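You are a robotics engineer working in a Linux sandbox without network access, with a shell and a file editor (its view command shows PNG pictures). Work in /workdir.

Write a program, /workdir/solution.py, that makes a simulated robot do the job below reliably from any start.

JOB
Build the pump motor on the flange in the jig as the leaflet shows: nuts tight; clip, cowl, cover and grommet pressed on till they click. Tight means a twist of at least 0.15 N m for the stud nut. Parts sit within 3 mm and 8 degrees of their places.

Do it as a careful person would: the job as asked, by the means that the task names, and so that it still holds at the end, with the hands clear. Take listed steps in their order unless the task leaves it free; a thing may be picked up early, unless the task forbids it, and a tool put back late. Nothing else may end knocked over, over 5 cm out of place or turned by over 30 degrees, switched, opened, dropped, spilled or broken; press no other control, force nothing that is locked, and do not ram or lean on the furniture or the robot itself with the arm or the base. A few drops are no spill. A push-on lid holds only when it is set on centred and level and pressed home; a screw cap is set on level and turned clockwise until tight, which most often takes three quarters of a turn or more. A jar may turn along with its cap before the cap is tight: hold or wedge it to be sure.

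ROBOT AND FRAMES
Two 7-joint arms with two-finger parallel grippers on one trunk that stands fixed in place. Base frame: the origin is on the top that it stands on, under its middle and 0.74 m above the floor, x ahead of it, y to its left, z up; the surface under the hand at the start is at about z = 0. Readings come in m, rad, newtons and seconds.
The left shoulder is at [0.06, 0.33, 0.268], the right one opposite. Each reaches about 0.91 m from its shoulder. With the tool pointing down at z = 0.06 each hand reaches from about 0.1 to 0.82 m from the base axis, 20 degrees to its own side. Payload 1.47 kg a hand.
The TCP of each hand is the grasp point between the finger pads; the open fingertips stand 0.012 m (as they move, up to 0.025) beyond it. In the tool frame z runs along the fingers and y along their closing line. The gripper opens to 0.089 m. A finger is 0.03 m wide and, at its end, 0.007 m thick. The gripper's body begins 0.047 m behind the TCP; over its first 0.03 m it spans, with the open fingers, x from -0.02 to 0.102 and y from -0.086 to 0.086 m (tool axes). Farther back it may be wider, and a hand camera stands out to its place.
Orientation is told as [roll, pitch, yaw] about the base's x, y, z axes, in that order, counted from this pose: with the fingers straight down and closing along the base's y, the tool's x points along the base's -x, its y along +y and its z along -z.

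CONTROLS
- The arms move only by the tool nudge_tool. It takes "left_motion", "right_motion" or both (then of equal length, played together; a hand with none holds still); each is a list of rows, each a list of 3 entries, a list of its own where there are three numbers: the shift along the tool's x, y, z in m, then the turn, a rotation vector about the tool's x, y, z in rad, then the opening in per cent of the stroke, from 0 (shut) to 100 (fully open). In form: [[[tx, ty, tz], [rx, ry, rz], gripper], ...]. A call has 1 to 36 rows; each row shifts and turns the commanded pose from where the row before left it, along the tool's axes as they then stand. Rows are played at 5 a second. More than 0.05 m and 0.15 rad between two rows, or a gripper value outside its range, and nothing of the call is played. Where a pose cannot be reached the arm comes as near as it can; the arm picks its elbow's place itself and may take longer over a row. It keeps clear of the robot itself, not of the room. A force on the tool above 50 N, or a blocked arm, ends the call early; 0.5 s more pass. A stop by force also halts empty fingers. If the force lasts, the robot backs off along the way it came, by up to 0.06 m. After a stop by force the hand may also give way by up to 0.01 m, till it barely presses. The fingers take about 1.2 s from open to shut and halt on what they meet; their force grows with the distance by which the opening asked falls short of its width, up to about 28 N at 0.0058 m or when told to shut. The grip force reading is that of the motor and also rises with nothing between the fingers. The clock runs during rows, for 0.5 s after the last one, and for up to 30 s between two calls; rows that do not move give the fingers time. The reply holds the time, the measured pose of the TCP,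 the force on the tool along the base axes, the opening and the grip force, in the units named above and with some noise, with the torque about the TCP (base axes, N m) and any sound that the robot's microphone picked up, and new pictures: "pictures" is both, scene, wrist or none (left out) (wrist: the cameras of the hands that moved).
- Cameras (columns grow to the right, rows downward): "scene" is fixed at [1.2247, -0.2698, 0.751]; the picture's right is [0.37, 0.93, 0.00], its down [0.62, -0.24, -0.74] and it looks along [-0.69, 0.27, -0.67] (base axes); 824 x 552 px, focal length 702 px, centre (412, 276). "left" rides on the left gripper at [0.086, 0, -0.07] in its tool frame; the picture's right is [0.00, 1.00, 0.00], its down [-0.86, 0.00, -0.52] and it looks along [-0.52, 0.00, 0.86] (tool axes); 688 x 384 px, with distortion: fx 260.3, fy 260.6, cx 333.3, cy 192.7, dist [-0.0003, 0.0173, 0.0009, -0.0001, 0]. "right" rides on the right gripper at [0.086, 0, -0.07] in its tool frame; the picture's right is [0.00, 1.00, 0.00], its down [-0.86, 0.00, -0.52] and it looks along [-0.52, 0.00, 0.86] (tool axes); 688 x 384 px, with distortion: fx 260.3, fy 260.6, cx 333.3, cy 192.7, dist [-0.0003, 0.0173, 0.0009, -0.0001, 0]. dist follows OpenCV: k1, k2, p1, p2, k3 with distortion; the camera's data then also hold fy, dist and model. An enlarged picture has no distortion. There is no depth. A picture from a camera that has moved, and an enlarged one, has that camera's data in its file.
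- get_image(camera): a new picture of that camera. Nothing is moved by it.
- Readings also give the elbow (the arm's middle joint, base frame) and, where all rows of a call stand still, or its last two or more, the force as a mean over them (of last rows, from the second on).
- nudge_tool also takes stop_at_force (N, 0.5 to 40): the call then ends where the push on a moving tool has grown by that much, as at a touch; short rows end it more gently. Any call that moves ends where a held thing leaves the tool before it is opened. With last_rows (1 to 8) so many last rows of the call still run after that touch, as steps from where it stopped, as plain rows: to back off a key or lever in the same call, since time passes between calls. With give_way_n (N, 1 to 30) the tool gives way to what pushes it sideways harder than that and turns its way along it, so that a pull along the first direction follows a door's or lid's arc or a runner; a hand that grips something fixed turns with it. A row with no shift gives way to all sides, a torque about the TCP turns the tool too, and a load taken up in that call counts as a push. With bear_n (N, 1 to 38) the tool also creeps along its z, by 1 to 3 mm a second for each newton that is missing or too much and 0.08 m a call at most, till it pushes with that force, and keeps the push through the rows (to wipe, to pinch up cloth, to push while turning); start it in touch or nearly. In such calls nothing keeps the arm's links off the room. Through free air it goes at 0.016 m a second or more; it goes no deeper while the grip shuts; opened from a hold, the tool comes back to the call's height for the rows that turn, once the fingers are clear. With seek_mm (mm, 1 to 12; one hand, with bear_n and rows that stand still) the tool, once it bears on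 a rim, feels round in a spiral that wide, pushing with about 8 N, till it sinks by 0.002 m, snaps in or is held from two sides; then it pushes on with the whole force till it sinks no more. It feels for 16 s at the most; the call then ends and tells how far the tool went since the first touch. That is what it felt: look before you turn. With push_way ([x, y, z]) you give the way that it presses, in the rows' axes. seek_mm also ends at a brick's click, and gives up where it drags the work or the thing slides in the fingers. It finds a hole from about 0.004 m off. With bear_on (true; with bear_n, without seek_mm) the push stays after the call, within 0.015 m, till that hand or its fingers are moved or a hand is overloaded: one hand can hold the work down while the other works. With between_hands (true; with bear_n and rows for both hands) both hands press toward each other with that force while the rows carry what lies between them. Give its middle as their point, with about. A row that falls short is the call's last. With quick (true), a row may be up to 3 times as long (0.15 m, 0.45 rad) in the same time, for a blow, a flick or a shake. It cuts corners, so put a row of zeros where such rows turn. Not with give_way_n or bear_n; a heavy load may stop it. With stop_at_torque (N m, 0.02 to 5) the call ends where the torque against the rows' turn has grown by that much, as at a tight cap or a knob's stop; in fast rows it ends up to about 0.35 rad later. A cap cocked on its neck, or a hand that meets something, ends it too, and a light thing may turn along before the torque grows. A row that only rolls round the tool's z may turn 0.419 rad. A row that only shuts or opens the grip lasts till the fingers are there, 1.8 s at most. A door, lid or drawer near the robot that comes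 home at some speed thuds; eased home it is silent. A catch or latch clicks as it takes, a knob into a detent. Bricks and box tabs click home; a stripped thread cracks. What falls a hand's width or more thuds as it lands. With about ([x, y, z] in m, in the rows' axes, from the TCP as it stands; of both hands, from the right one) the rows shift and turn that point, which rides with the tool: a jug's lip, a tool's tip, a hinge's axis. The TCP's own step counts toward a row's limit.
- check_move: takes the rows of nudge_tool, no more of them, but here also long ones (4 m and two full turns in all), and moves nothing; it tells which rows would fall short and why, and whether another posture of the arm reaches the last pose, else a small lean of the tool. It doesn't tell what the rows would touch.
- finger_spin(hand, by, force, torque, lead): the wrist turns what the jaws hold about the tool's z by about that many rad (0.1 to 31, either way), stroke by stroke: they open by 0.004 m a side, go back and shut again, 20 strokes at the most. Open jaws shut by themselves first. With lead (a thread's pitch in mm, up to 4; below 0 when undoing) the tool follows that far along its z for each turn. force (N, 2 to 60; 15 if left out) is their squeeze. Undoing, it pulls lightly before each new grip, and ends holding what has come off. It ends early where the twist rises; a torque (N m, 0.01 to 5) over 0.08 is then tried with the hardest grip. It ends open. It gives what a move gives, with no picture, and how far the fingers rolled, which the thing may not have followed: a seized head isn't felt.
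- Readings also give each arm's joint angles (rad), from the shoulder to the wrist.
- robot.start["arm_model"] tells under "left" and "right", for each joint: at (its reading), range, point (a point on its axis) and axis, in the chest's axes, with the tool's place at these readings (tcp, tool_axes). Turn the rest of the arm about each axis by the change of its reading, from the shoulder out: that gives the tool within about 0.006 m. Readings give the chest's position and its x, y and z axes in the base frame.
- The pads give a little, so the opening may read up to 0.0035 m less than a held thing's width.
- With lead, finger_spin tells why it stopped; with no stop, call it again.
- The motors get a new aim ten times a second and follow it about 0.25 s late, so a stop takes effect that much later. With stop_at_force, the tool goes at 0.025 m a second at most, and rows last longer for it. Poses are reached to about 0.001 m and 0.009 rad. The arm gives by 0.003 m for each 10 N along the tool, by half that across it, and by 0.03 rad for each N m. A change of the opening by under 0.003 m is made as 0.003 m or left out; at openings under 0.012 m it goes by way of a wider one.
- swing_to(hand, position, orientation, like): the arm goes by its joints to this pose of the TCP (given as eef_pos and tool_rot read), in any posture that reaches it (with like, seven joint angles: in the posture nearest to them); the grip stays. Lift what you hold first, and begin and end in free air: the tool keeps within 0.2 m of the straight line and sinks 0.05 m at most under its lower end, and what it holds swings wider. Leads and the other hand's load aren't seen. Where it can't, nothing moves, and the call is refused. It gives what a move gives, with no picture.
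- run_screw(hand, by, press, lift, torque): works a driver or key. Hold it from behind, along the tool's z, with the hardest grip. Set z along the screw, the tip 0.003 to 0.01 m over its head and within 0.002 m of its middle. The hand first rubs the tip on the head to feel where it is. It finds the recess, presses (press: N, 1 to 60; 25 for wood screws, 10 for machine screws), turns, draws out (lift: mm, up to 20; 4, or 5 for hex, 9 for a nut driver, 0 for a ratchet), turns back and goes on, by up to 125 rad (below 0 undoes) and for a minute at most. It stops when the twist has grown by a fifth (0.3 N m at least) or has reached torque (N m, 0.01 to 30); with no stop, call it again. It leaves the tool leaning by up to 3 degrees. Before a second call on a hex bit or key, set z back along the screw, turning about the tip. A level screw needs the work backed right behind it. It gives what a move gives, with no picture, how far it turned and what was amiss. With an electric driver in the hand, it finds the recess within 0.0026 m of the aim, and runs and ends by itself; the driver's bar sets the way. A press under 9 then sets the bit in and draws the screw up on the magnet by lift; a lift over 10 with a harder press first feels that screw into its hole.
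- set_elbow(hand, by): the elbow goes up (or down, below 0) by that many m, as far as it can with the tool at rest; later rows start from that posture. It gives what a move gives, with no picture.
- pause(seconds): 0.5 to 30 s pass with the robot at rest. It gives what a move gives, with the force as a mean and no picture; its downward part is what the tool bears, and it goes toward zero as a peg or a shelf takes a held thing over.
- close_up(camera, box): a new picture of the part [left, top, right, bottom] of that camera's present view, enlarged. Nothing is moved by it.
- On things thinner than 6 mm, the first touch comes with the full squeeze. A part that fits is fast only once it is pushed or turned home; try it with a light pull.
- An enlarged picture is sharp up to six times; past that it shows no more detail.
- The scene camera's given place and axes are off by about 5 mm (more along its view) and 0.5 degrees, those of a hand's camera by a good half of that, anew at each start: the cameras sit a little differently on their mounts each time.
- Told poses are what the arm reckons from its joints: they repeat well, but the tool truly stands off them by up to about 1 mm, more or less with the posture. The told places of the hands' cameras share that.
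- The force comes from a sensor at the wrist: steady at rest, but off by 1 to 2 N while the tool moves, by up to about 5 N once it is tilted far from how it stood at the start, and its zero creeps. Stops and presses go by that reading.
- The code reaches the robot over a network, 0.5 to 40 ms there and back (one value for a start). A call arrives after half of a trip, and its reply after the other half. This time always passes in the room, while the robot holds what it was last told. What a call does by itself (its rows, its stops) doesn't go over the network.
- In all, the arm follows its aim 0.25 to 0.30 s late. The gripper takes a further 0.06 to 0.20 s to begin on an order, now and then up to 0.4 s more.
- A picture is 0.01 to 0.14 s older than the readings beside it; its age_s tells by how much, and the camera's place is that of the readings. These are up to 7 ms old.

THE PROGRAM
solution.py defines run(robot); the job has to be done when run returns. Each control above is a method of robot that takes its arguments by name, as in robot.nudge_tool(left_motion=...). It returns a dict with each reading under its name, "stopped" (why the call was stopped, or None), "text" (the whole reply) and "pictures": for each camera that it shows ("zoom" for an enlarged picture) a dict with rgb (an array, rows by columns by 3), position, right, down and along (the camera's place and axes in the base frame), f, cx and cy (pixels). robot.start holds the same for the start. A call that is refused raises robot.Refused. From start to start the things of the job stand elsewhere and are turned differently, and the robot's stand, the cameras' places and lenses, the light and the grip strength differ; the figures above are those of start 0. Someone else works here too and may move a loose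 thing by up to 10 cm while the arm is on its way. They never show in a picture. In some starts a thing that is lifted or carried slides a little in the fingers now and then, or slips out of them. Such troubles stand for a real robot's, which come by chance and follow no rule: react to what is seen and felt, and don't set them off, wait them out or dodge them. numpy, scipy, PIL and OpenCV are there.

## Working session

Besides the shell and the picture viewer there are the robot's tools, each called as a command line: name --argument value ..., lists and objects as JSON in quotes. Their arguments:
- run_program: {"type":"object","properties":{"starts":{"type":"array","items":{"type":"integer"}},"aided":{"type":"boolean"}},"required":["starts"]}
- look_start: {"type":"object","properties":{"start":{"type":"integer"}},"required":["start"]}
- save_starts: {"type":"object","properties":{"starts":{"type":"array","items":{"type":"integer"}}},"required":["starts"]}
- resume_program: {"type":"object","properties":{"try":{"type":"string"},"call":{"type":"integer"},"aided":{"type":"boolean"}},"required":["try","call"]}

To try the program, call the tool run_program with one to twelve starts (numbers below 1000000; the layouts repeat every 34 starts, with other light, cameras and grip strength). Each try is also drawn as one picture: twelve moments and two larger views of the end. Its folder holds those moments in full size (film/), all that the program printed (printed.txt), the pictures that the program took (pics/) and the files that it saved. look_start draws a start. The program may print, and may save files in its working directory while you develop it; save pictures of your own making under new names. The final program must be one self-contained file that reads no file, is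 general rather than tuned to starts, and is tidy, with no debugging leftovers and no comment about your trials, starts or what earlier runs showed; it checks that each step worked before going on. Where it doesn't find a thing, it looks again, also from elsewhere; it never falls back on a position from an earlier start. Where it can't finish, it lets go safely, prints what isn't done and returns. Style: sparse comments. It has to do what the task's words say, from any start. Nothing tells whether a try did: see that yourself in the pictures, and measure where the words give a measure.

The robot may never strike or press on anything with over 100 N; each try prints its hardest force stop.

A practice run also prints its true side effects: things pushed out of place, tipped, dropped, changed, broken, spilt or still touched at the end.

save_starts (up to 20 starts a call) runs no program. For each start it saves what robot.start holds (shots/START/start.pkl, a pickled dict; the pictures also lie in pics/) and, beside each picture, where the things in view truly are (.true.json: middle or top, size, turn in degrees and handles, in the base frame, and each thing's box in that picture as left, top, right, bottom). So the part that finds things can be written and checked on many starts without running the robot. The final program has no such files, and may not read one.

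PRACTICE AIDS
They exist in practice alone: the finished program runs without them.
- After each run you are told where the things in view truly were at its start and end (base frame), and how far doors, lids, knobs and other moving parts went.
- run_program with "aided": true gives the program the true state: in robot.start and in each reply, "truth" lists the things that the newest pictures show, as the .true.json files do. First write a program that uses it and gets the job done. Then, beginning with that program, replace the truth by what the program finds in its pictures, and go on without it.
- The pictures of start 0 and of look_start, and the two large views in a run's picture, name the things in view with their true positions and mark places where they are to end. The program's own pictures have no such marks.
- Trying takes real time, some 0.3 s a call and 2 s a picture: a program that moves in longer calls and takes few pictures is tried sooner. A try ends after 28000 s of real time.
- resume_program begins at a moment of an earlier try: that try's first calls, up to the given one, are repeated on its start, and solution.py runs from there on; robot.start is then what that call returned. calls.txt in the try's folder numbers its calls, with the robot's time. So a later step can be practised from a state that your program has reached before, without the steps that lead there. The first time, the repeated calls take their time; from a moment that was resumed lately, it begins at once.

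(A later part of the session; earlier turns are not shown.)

View /workdir/pics/m.png

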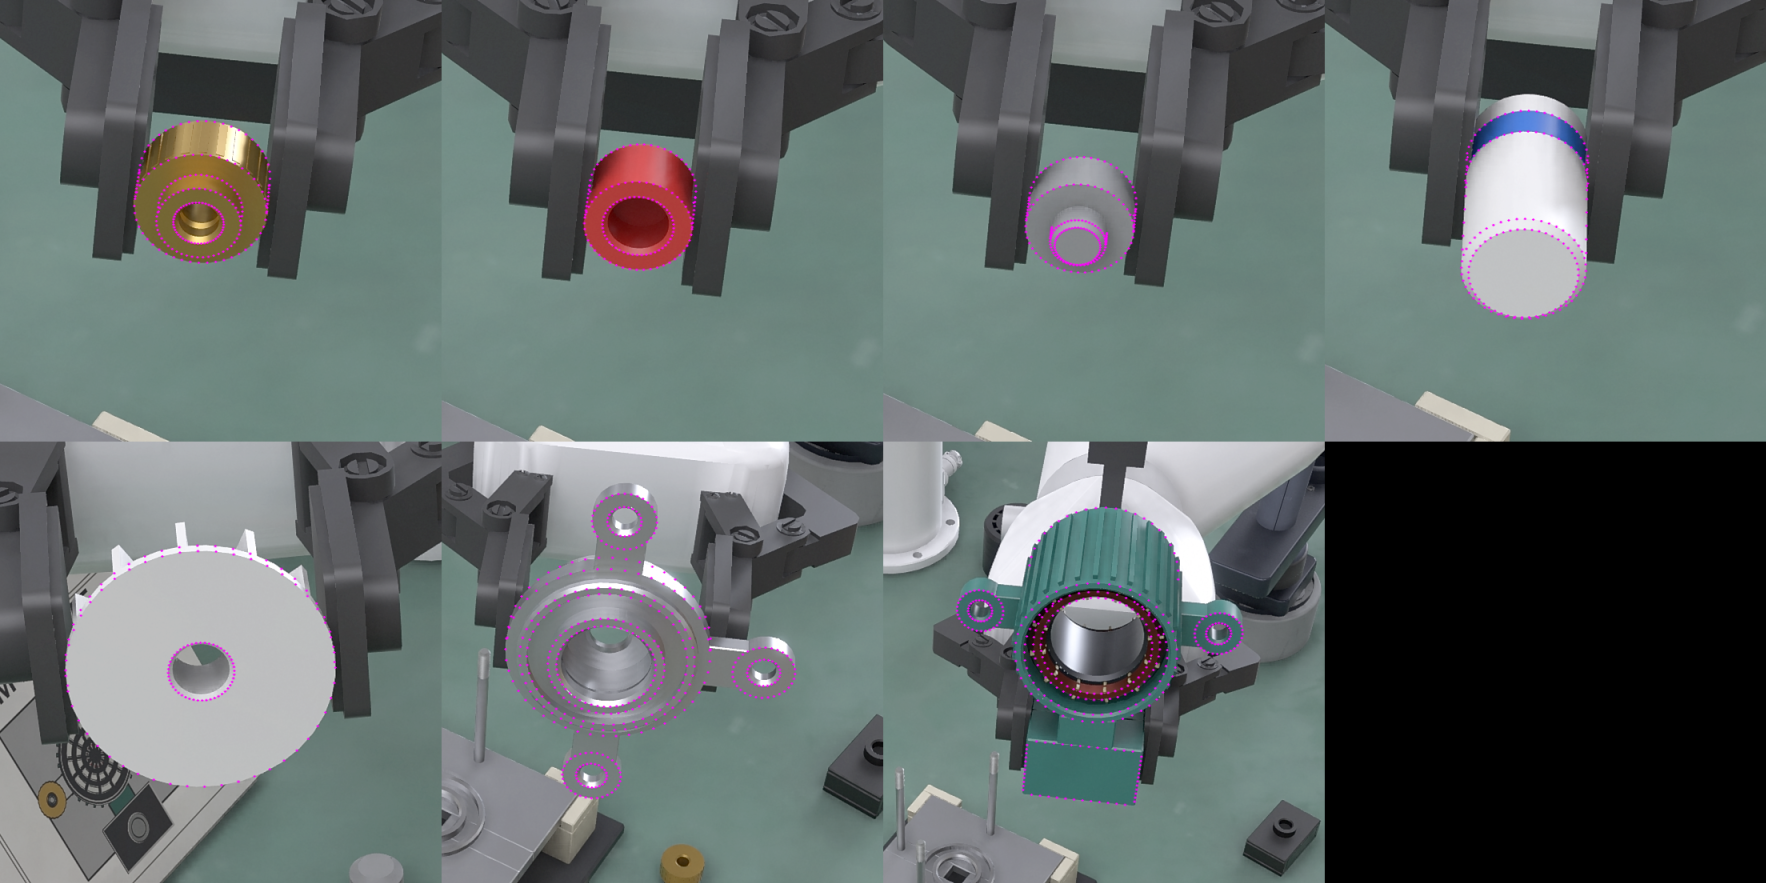

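```bash
cd /workdir; ls; wc -l src/*.py; cat dev/build.sh; cat src/05_dev.py src/10_geom.py src/20_shapes.py
```

```text
__pycache__
dev
pics
runs
shots
solution.py
src
start0
   15 src/05_dev.py
  208 src/10_geom.py
  144 src/20_shapes.py
  137 src/30_arm.py
  286 src/40_views.py
   86 src/45_edges.py
  247 src/50_hand.py
  217 src/60_cell.py
  146 src/70_grips.py
  436 src/80_job.py
   28 src/90_run.py
 1950 total
#!/bin/bash
cd /workdir
python3 - "$1" <<'P'
import glob,sys
final=sys.argv[1]=='final'
parts=[open(f).read().strip('\n') for f in sorted(glob.glob('src/*.py'))]
if final: parts=['\n'.join(l for l in p.split('\n') if not l.endswith('# DEV')) for p in parts]
open('solution.py','w').write('\n\n\n'.join(p for p in parts if p.strip())+'\n')
P
python3 -m py_compile solution.py && rm -rf __pycache__ && wc -l solution.py
import time as _time, pickle as _pickle, os as _os, sys as _sys  # DEV
_t0 = _time.time(); _n = [0]; _fits = []; _pics = []; _out = [None]  # DEV
def say(*a, loud=False):  # DEV
    if _out[0] is None: _out[0] = open("log.txt", "w")  # DEV
    with np.printoptions(suppress=True, linewidth=200):  # DEV
        for f in [_out[0]] + [_sys.stdout] * loud: print("[%d %.0fs]" % (_n[0], _time.time() - _t0), *[np.round(x, 2) if isinstance(x, (float, np.ndarray, np.floating)) else x for x in a], flush=True, file=f)  # DEV
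def log(hand, r):  # DEV
    _n[0] += 1  # DEV
    extra = [l for l in r["text"].split("\n") if not any(l.startswith(k) for k in ("time_s", "left_", "right_", "chest", "hardest", "stops so")) and "joints allow" not in l]  # DEV
    say("    ", hand.side[0], "t %.1f" % r["time_s"], "p", hand.pose[:3, 3] / MM, "err", (hand.pose[:3, 3] - hand.aim[:3, 3]) / MM, "a", np.degrees(turn_vector(hand.pose[:3, :3] @ hand.aim[:3, :3].T)).round(1), "F", hand.reading("ft_force"), "w %.1f/%.0fN" % (hand.opening / MM, hand.reading("finger_force")), "T", hand.reading("wrist_torque"), "q", hand.joints[[2, 6]], *extra)  # DEV
def keep(cell, view, hand):  # DEV
    _n[0] += 1; _pics.append(_n[0]); _pickle.dump(_pics, open("pics.pkl", "wb")); view.number = _n[0]; view.side = hand.side if hand else "scene"; view.tool = (hand.pose, hand.opening) if hand else None  # DEV
def note(tag, view, thing, support, screens=()):  # DEV
    _fits.append(dict(tag=tag, number=view.number, told=view.told, bench=view.mount.bench, tool=view.tool, side=view.side, camera=view.pose, name=thing.name, pose=thing.pose, support=support, screens=[(s.name, s.pose, s.shape.tubes, s.shape.boxes) for s in [*screens, *view.screens] if s is not thing and view.may_hide(s, thing)]))  # DEV
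    _pickle.dump(_fits, open("fits.pkl", "wb"))  # DEV
from contextlib import contextmanager
from dataclasses import dataclass
from functools import cached_property, lru_cache

import cv2
import numpy as np
from scipy.spatial.transform import Rotation

MM = 0.001
DOWN = np.diag([-1.0, 1.0, -1.0])
UP = np.array([0.0, 0.0, 1.0])


# ---------------------------------------------------------------- geometry

def turn(vector):
    return cv2.Rodrigues(np.array(vector, float))[0]


def turn_vector(matrix):
    return Rotation.from_matrix(matrix).as_rotvec()


def frame(place=(0, 0, 0), axes=None):
    pose = np.eye(4)
    pose[:3, 3] = place
    if axes is not None:
        pose[:3, :3] = axes
    return pose


def level(x=0.0, y=0.0, z=0.0, yaw=0.0):
    return frame((x, y, z), turn((0, 0, yaw)))


def inverse(pose):
    return frame(-pose[:3, :3].T @ pose[:3, 3], pose[:3, :3].T)


def carry(pose, points):
    return np.asarray(points) @ pose[:3, :3].T + pose[:3, 3]


def shifted(pose, by):
    return frame(pose[:3, 3] + by, pose[:3, :3])


def stepped(pose, step):
    """The pose shifted along and turned about its own axes."""
    return pose @ frame(step[:3], turn(step[3:]))


def yaw_of(pose):
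    return np.arctan2(pose[1, 0] - pose[0, 1], pose[0, 0] + pose[1, 1])


def lean_of(pose):
    return np.arccos(np.clip(pose[2, 2], -1, 1))


def wrap(angle, period=2 * np.pi):
    return (angle + period / 2) % period - period / 2


def norm(vectors):
    return np.linalg.norm(vectors, axis=-1)


def unit(vectors):
    return vectors / np.maximum(norm(vectors), 1e-12)[..., None]


class Shape:
    """Tubes and boxes with the edges that show on them; sizes are given in mm."""

    def __init__(self):
        self.tubes, self.boxes, self.drums = [], [], []
        self.points, self.tangents = np.zeros((0, 3)), np.zeros((0, 3))

    def tube(self, outer, inner, low, high, colour=None, at=(0, 0)):
        self.tubes.append((np.array([*at, outer, inner, low, high]) * MM, colour))
        return self

    def box(self, x, y, z, colour=None):
        self.boxes.append((np.sort(np.array([x, y, z]).T, axis=0) * MM, colour))
        return self

    def edge(self, points, tangents):
        self.points = np.vstack([self.points, points * MM])
        self.tangents = np.vstack([self.tangents, np.broadcast_to(tangents, points.shape)])
        return self

    def ring(self, radius, z, at=(0, 0), count=48):
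        a = (np.arange(count) + 0.5) * 2 * np.pi / count
        points = np.c_[at[0] + radius * np.cos(a), at[1] + radius * np.sin(a), np.full(count, z)]
        return self.edge(points, np.c_[-np.sin(a), np.cos(a), 0 * a])

    def line(self, a, b, count=12):
        a, b = np.array(a, float), np.array(b, float)
        return self.edge(a + np.outer(np.linspace(0.08, 0.92, count), b - a), unit(b - a))

    def rectangle(self, x, y, z, count=12):
        corners = [(x[0], y[0], z), (x[1], y[0], z), (x[1], y[1], z), (x[0], y[1], z)]
        for i in range(4):
            self.line(corners[i - 1], corners[i], count)
        return self

    def drum(self, radius, low, high, at=(0, 0), count=8):
        """A cylinder whose two outlines move with the viewpoint."""
        self.drums.append((np.array(at) * MM, radius * MM, np.linspace(low, high, count + 2)[1:-1] * MM))
        return self

    @cached_property
    def extent(self):
        corners = [[(x - r, y - r, low), (x + r, y + r, high)] for (x, y, r, _, low, high), _ in self.tubes]
        corners = np.vstack(corners + [box for box, _ in self.boxes])
        return np.array([corners.min(0), corners.max(0)])

    @cached_property
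    def radius(self):
        """How far the shape stands out from its own z axis."""
        return max([np.hypot(*tube[:2]) + tube[2] for tube, _ in self.tubes]
                   + [norm(np.abs(box[:, :2]).max(0)) for box, _ in self.boxes])

    @property
    def height(self):
        return self.extent[1, 2]

    @cached_property
    def colours(self):
        return [colour for _, colour in self.tubes + self.boxes]

    def edges(self, eye):
        points, tangents = [self.points], [self.tangents]
        for at, radius, heights in self.drums:
            way = eye[:2] - at
            spread = np.arccos(min(1.0, radius / max(norm(way), 1e-9)))
            for a in np.arctan2(way[1], way[0]) + np.array([spread, -spread]):
                foot = at + radius * np.array([np.cos(a), np.sin(a)])
                points.append(np.c_[np.tile(foot, (len(heights), 1)), heights])
                tangents.append(np.tile(UP, (len(heights), 1)))
        return np.vstack(points), np.vstack(tangents)

    def cast(self, eye, ways, slack=0.0):
        """For rays eye + t * way: t of the first hit on each solid, made smaller by slack."""
        ways = np.where(np.abs(ways) < 1e-12, 1e-12, ways)
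        hits = []
        for (x, y, outer, inner, low, high), _ in self.tubes:
            ends = (np.array([[low + slack], [high - slack]]) - eye[2]) / ways[:, 2]
            off = eye[:2] - (x, y)
            square = (ways[:, :2] ** 2).sum(1)
            middle = -(ways[:, :2] @ off) / square
            miss = off @ off - middle ** 2 * square
            half = np.sqrt(np.maximum((outer - slack) ** 2 - miss, 0) / square)
            near, far = np.maximum(ends.min(0), middle - half), np.minimum(ends.max(0), middle + half)
            if inner:
                half = np.sqrt(np.maximum((inner + slack) ** 2 - miss, 0) / square)
                near = np.where(np.abs(near - middle) < half, middle + half, near)
            hits.append(np.where((near < far) & (far > 0), near, np.inf))
        for corners, _ in self.boxes:
            a, b = (corners[0] + slack - eye) / ways, (corners[1] - slack - eye) / ways
            near, far = np.minimum(a, b).max(1), np.maximum(a, b).min(1)
            hits.append(np.where((near < far) & (far > 0), near, np.inf))
        return np.array(hits).reshape(-1, len(ways))

    def hides(self, pose, eye, points, slack):
        back = inverse(pose)
        eye = carry(back, eye)
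        return (self.cast(eye, carry(back, points) - eye, slack) < 1).any(0)

    def distance(self, points):
        """Distance of points, in the shape's own frame, from its solids."""
        best = np.full(points.shape[:-1], np.inf)
        for (x, y, outer, inner, low, high), _ in self.tubes:
            r = np.hypot(points[..., 0] - x, points[..., 1] - y)
            across = np.maximum(r - outer, inner - r) if inner else r - outer
            along = np.maximum(low - points[..., 2], points[..., 2] - high)
            gap = np.hypot(np.maximum(across, 0), np.maximum(along, 0)) + np.minimum(np.maximum(across, along), 0)
            best = np.minimum(best, gap)
        for corners, _ in self.boxes:
            out = np.maximum(corners[0] - points, points - corners[1])
            best = np.minimum(best, norm(np.maximum(out, 0)) + np.minimum(out.max(-1), 0))
        return best


class Thing:
    def __init__(self, name, pose, shape=None):
        self.name, self.pose, self.shape = name, pose, shape or SHAPES[name]

    @property
    def place(self):
        return self.pose[:3, 3]

    @property
    def middle(self):
        return carry(self.pose, self.shape.extent.mean(0))

    @property
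    def top(self):
        return carry(self.pose, grid(*self.shape.extent.T))[:, 2].max()

    @property
    def size(self):
        """The radius of a ball round the middle that holds the thing."""
        return min(norm(np.ptp(self.shape.extent, axis=0)) / 2, np.hypot(self.shape.radius, np.ptp(self.shape.extent[:, 2]) / 2))

    def distance(self, points):
        return self.shape.distance(carry(inverse(self.pose), points))
# ---------------------------------------------------------------- the things, each on its own foot

FLANGE = 42
STUDS = ((46, 0), (-46, 0), (0, 46))
BOX_Y = -54.8


def ring_shape(outer, mouth, low, high, colour):
    shape = Shape().tube(outer, mouth - 0.8, low, high, colour).drum(outer, low, high)
    return shape.ring(outer, high).ring(mouth, high, count=32).ring(outer, low)


def jig_shape():
    shape = Shape().box((-75, 75), (-75, 75), (0, 6), "plate").rectangle((-75, 75), (-75, 75), 0)
    shape.box((-55, 55), (-55, 55), (34, FLANGE), "steel").rectangle((-55, 55), (-55, 55), FLANGE - 0.2, 24)
    shape.tube(26.5, 23.4, FLANGE, 46, "steel").tube(16.9, 13.4, FLANGE, 46, "steel")
    for a in (-1, 1):
        for b in (-1, 1):
            shape.box((a * 34, a * 63), (b * 34, b * 63), (6, 41), "beige")
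            shape.line((a * 63.1, b * 35, 40.8), (a * 63.1, b * 62, 40.8), 6)
            shape.line((a * 35, b * 63.1, 40.8), (a * 62, b * 63.1, 40.8), 6)
    for at in STUDS:
        shape.tube(3, 0, FLANGE, 123.4, None, at).drum(2.8, 50, 104, at, 12).ring(2, 123.4, at, 12)
    return shape


def bearing_shape():
    shape = Shape().tube(13, 10.7, 0, 8, "steel").tube(10.7, 7.25, 0, 8, "orange").tube(7.25, 5, 0, 8, "steel")
    shape.tube(12, 6, 0, 7.5).drum(13, 0.7, 7.3)
    return shape.ring(10.71, 8).ring(7.26, 8).ring(12.5, 8).ring(5.83, 8, count=32).ring(13, 0.4, count=32)


def stator_shape():
    shape = Shape().tube(30, 26.1, 0, 60, "teal").ring(30.05, 60, count=80).ring(26.14, 60, count=80)
    shape.tube(31, 26.1, 3, 56, "teal").ring(30.05, 0).tube(26.1, 17, 10, 48, "black")
    shape.tube(23.7, 20.8, 48, 53.8, "copper").ring(20.84, 53.8).ring(23.7, 53.8)
    shape.box((-11, 11), (-42, -29), (4, 38), "teal").box((-22.5, 22.5), (-68, -41.6), (0, 20), "teal")
    for x in ((-22.5, -20), (1, 4), (20, 22.5)):
        shape.box(x, (-68, -41.6), (0, 48), "teal")
    for y in ((-68, -65.4), (-44.2, -41.6)):
        shape.box((-22.5, 22.5), y, (0, 48), "teal")
    shape.rectangle((-22.5, 22.5), (-68, -41.6), 48).rectangle((-22.5, 22.5), (-68, -41.6), 0, 8)
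    shape.rectangle((-20, 1), (-65.4, -44.2), 48, 8).rectangle((4, 20), (-65.4, -44.2), 48, 8)
    for a in (-1, 1):
        at = (a * 46, 0)
        shape.tube(9, 3.6, 24, 34, "teal", at).box((a * 29, a * 41), (-7, 7), (24, 34), "teal")
        shape.ring(9, 33.9, at, 24).ring(9, 24.1, at, 16).ring(4.67, 33.9, at, 24)
    return shape


def rotor_shape():
    shape = Shape().tube(4.8, 0, 0, 132, "steel").tube(16, 0, 42, 76, "ribbed").tube(14.8, 0, 76, 78.2, "steel")
    shape.tube(7, 0, 37, 81, "steel").drum(4.78, 2, 36).drum(4.78, 84, 130, count=14).drum(16.2, 42, 76, count=12)
    return shape.ring(16, 42).ring(15, 78.2).ring(7, 81, count=24).ring(3.8, 132, count=24).ring(4.8, 131, count=24)


def shield_shape():
    shape = Shape().tube(26, 5.7, 0, 20, "steel").tube(27.2, 5.7, 6, 18, "steel").tube(30, 5.7, 6, 12, "steel")
    shape.ring(30.05, 12, count=64).ring(26.03, 20, count=80).ring(5.68, 20, count=32).ring(27.25, 18)
    shape.box((29, 41), (-7, 7), (6, 12), "steel").box((-41, -29), (-7, 7), (6, 12), "steel")
    shape.box((-7, 7), (29, 41), (6, 12), "steel")
    for at in STUDS:
        shape.tube(9, 3.6, 6, 12, "steel", at).ring(9.03, 12, at, 32).ring(4.6, 12, at, 24).ring(9.03, 6.2, at, 16)
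    return shape


def fan_shape():
    shape = Shape().tube(24.5, 5, 0, 2, "white").tube(9, 5, 0, 12, "white").tube(24, 5, 0, 11, "white")
    return shape.ring(9.05, 12, count=64).ring(6.1, 12).ring(24.5, 2, count=80).ring(24.5, 0)


def cowl_shape():
    shape = Shape().tube(30, 0, 0, 43, "black").tube(28, 0, 0, 46, "black").drum(30, 0, 43, count=16)
    return shape.ring(30, 0, count=80).ring(30, 43, count=64).ring(28, 46, count=80)


def capacitor_shape():
    shape = Shape().tube(10, 0, 0, 37, "white").tube(10.25, 0, 25.8, 31.9, "blue").tube(8.5, 0, 0, 37.4, "black")
    shape.drum(10.1, 2, 36).ring(8.57, 37.3).ring(10.2, 36.9).ring(10.1, 1)
    return shape.ring(10.25, 25.8).ring(10.25, 31.9)


def connector_shape():
    shape = Shape().box((-7, 7), (-10, 10), (0, 35), "green")
    shape.rectangle((-6.8, 6.8), (-9.7, 9.7), 34.7).rectangle((-6.8, 6.8), (-9.7, 9.7), 1.1)
    for a in (-1, 1):
        shape.tube(2.7, 0, 35, 37.6, "steel", (0, a * 4.8)).ring(2.7, 37.6, (0, a * 4.8), 12)
        shape.line((a * 6.7, -9.7, 1), (a * 6.7, -9.7, 35), 8).line((a * 6.7, 9.7, 1), (a * 6.7, 9.7, 35), 8)
    return shape


def cover_shape():
    shape = Shape().box((-25.6, 25.6), (-16.5, 16.5), (0, 19), "black").tube(8.4, 4.9, 19, 25, "black")
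    shape.rectangle((-25.4, 25.4), (-16.2, 16.2), 18.9, 20).rectangle((-25.6, 25.6), (-16.6, 16.6), 0, 20)
    for a in (-1, 1):
        shape.line((a * 25.6, -16.5, 0), (a * 25.6, -16.5, 19), 5).line((a * 25.6, 16.5, 0), (a * 25.6, 16.5, 19), 5)
    return shape.ring(8.4, 24.8, count=32).ring(5.7, 24.8, count=32)


def cap_shape(radius, low, shoulder, crown, high, colour):
    shape = Shape().tube(radius, 0, low, shoulder, colour).tube(crown, 0, low, high, colour)
    return shape.drum(radius, low, shoulder).ring(radius, shoulder).ring(crown, high).ring(radius, low)


def holder_shape(plate, thick, radius, bore, high):
    x, y = (-plate[0] / 2, plate[0] / 2), (-plate[1] / 2, plate[1] / 2)
    shape = Shape().box(x, y, (0, thick), "beige").tube(radius, bore, 0, high, "beige")
    return shape.rectangle(x, y, thick).ring(radius, high).ring(bore, high, count=24)


SHAPES = {
    "jig": jig_shape(),
    "stator": stator_shape(),
    "cowl": cowl_shape(),
    "shield": shield_shape(),
    "rotor": rotor_shape(),
    "stand": holder_shape((48, 48), 7, 14, 5.4, 34),
    "fan": fan_shape(),
    "cover": cover_shape(),
    "socket": holder_shape((44, 32), 2, 9, 4.5, 8.2),
    "capacitor": capacitor_shape(),
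    "connector": connector_shape(),
    "bearing": bearing_shape(),
    "nut": ring_shape(11.1, 4.13, 3.8, 14, "brass").tube(7, 3.3, 0, 4),
    "clip": cap_shape(9, 0, 11, 8.1, 12, "red"),
    "seal": ring_shape(10, 5.85, 0, 8, "black"),
    "spacer": ring_shape(9, 5.9, 0, 8, "brass"),
    "grommet": cap_shape(9, 5, 13, 6.1, 16.2, "grey").tube(4.7, 0, 0, 6),
}
COUNTS = dict.fromkeys(SHAPES, 1) | {"bearing": 2, "nut": 3}
PERIODS = {"jig": np.pi / 2, "stator": 2 * np.pi, "shield": 2 * np.pi,
           "stand": np.pi / 2, "socket": np.pi, "cover": np.pi, "connector": np.pi}


def mast():
    foot = Shape().tube(52, 0, 0, 95).box((-122, 79), (-30, 30), (95, 125)).tube(42, 0, 95, 135, at=(-82, 0))
    return [Thing("mast", frame(), foot),
            Thing("mast", frame((-0.004, 0, 0.1), turn((0, -0.255, 0))), Shape().tube(26, 0, 0, 900))]


def leaflet(pose):
    sheet, foot = Shape().box((-222, 222), (-2, 8), (0, 305)), Shape().box((-222, 222), (0, 190), (0, 4))
    return [Thing("leaflet", pose @ frame(axes=turn((-0.51, 0, 0))), sheet),
            Thing("leaflet", pose, foot.box((-200, 200), (100, 190), (0, 160)))]
```

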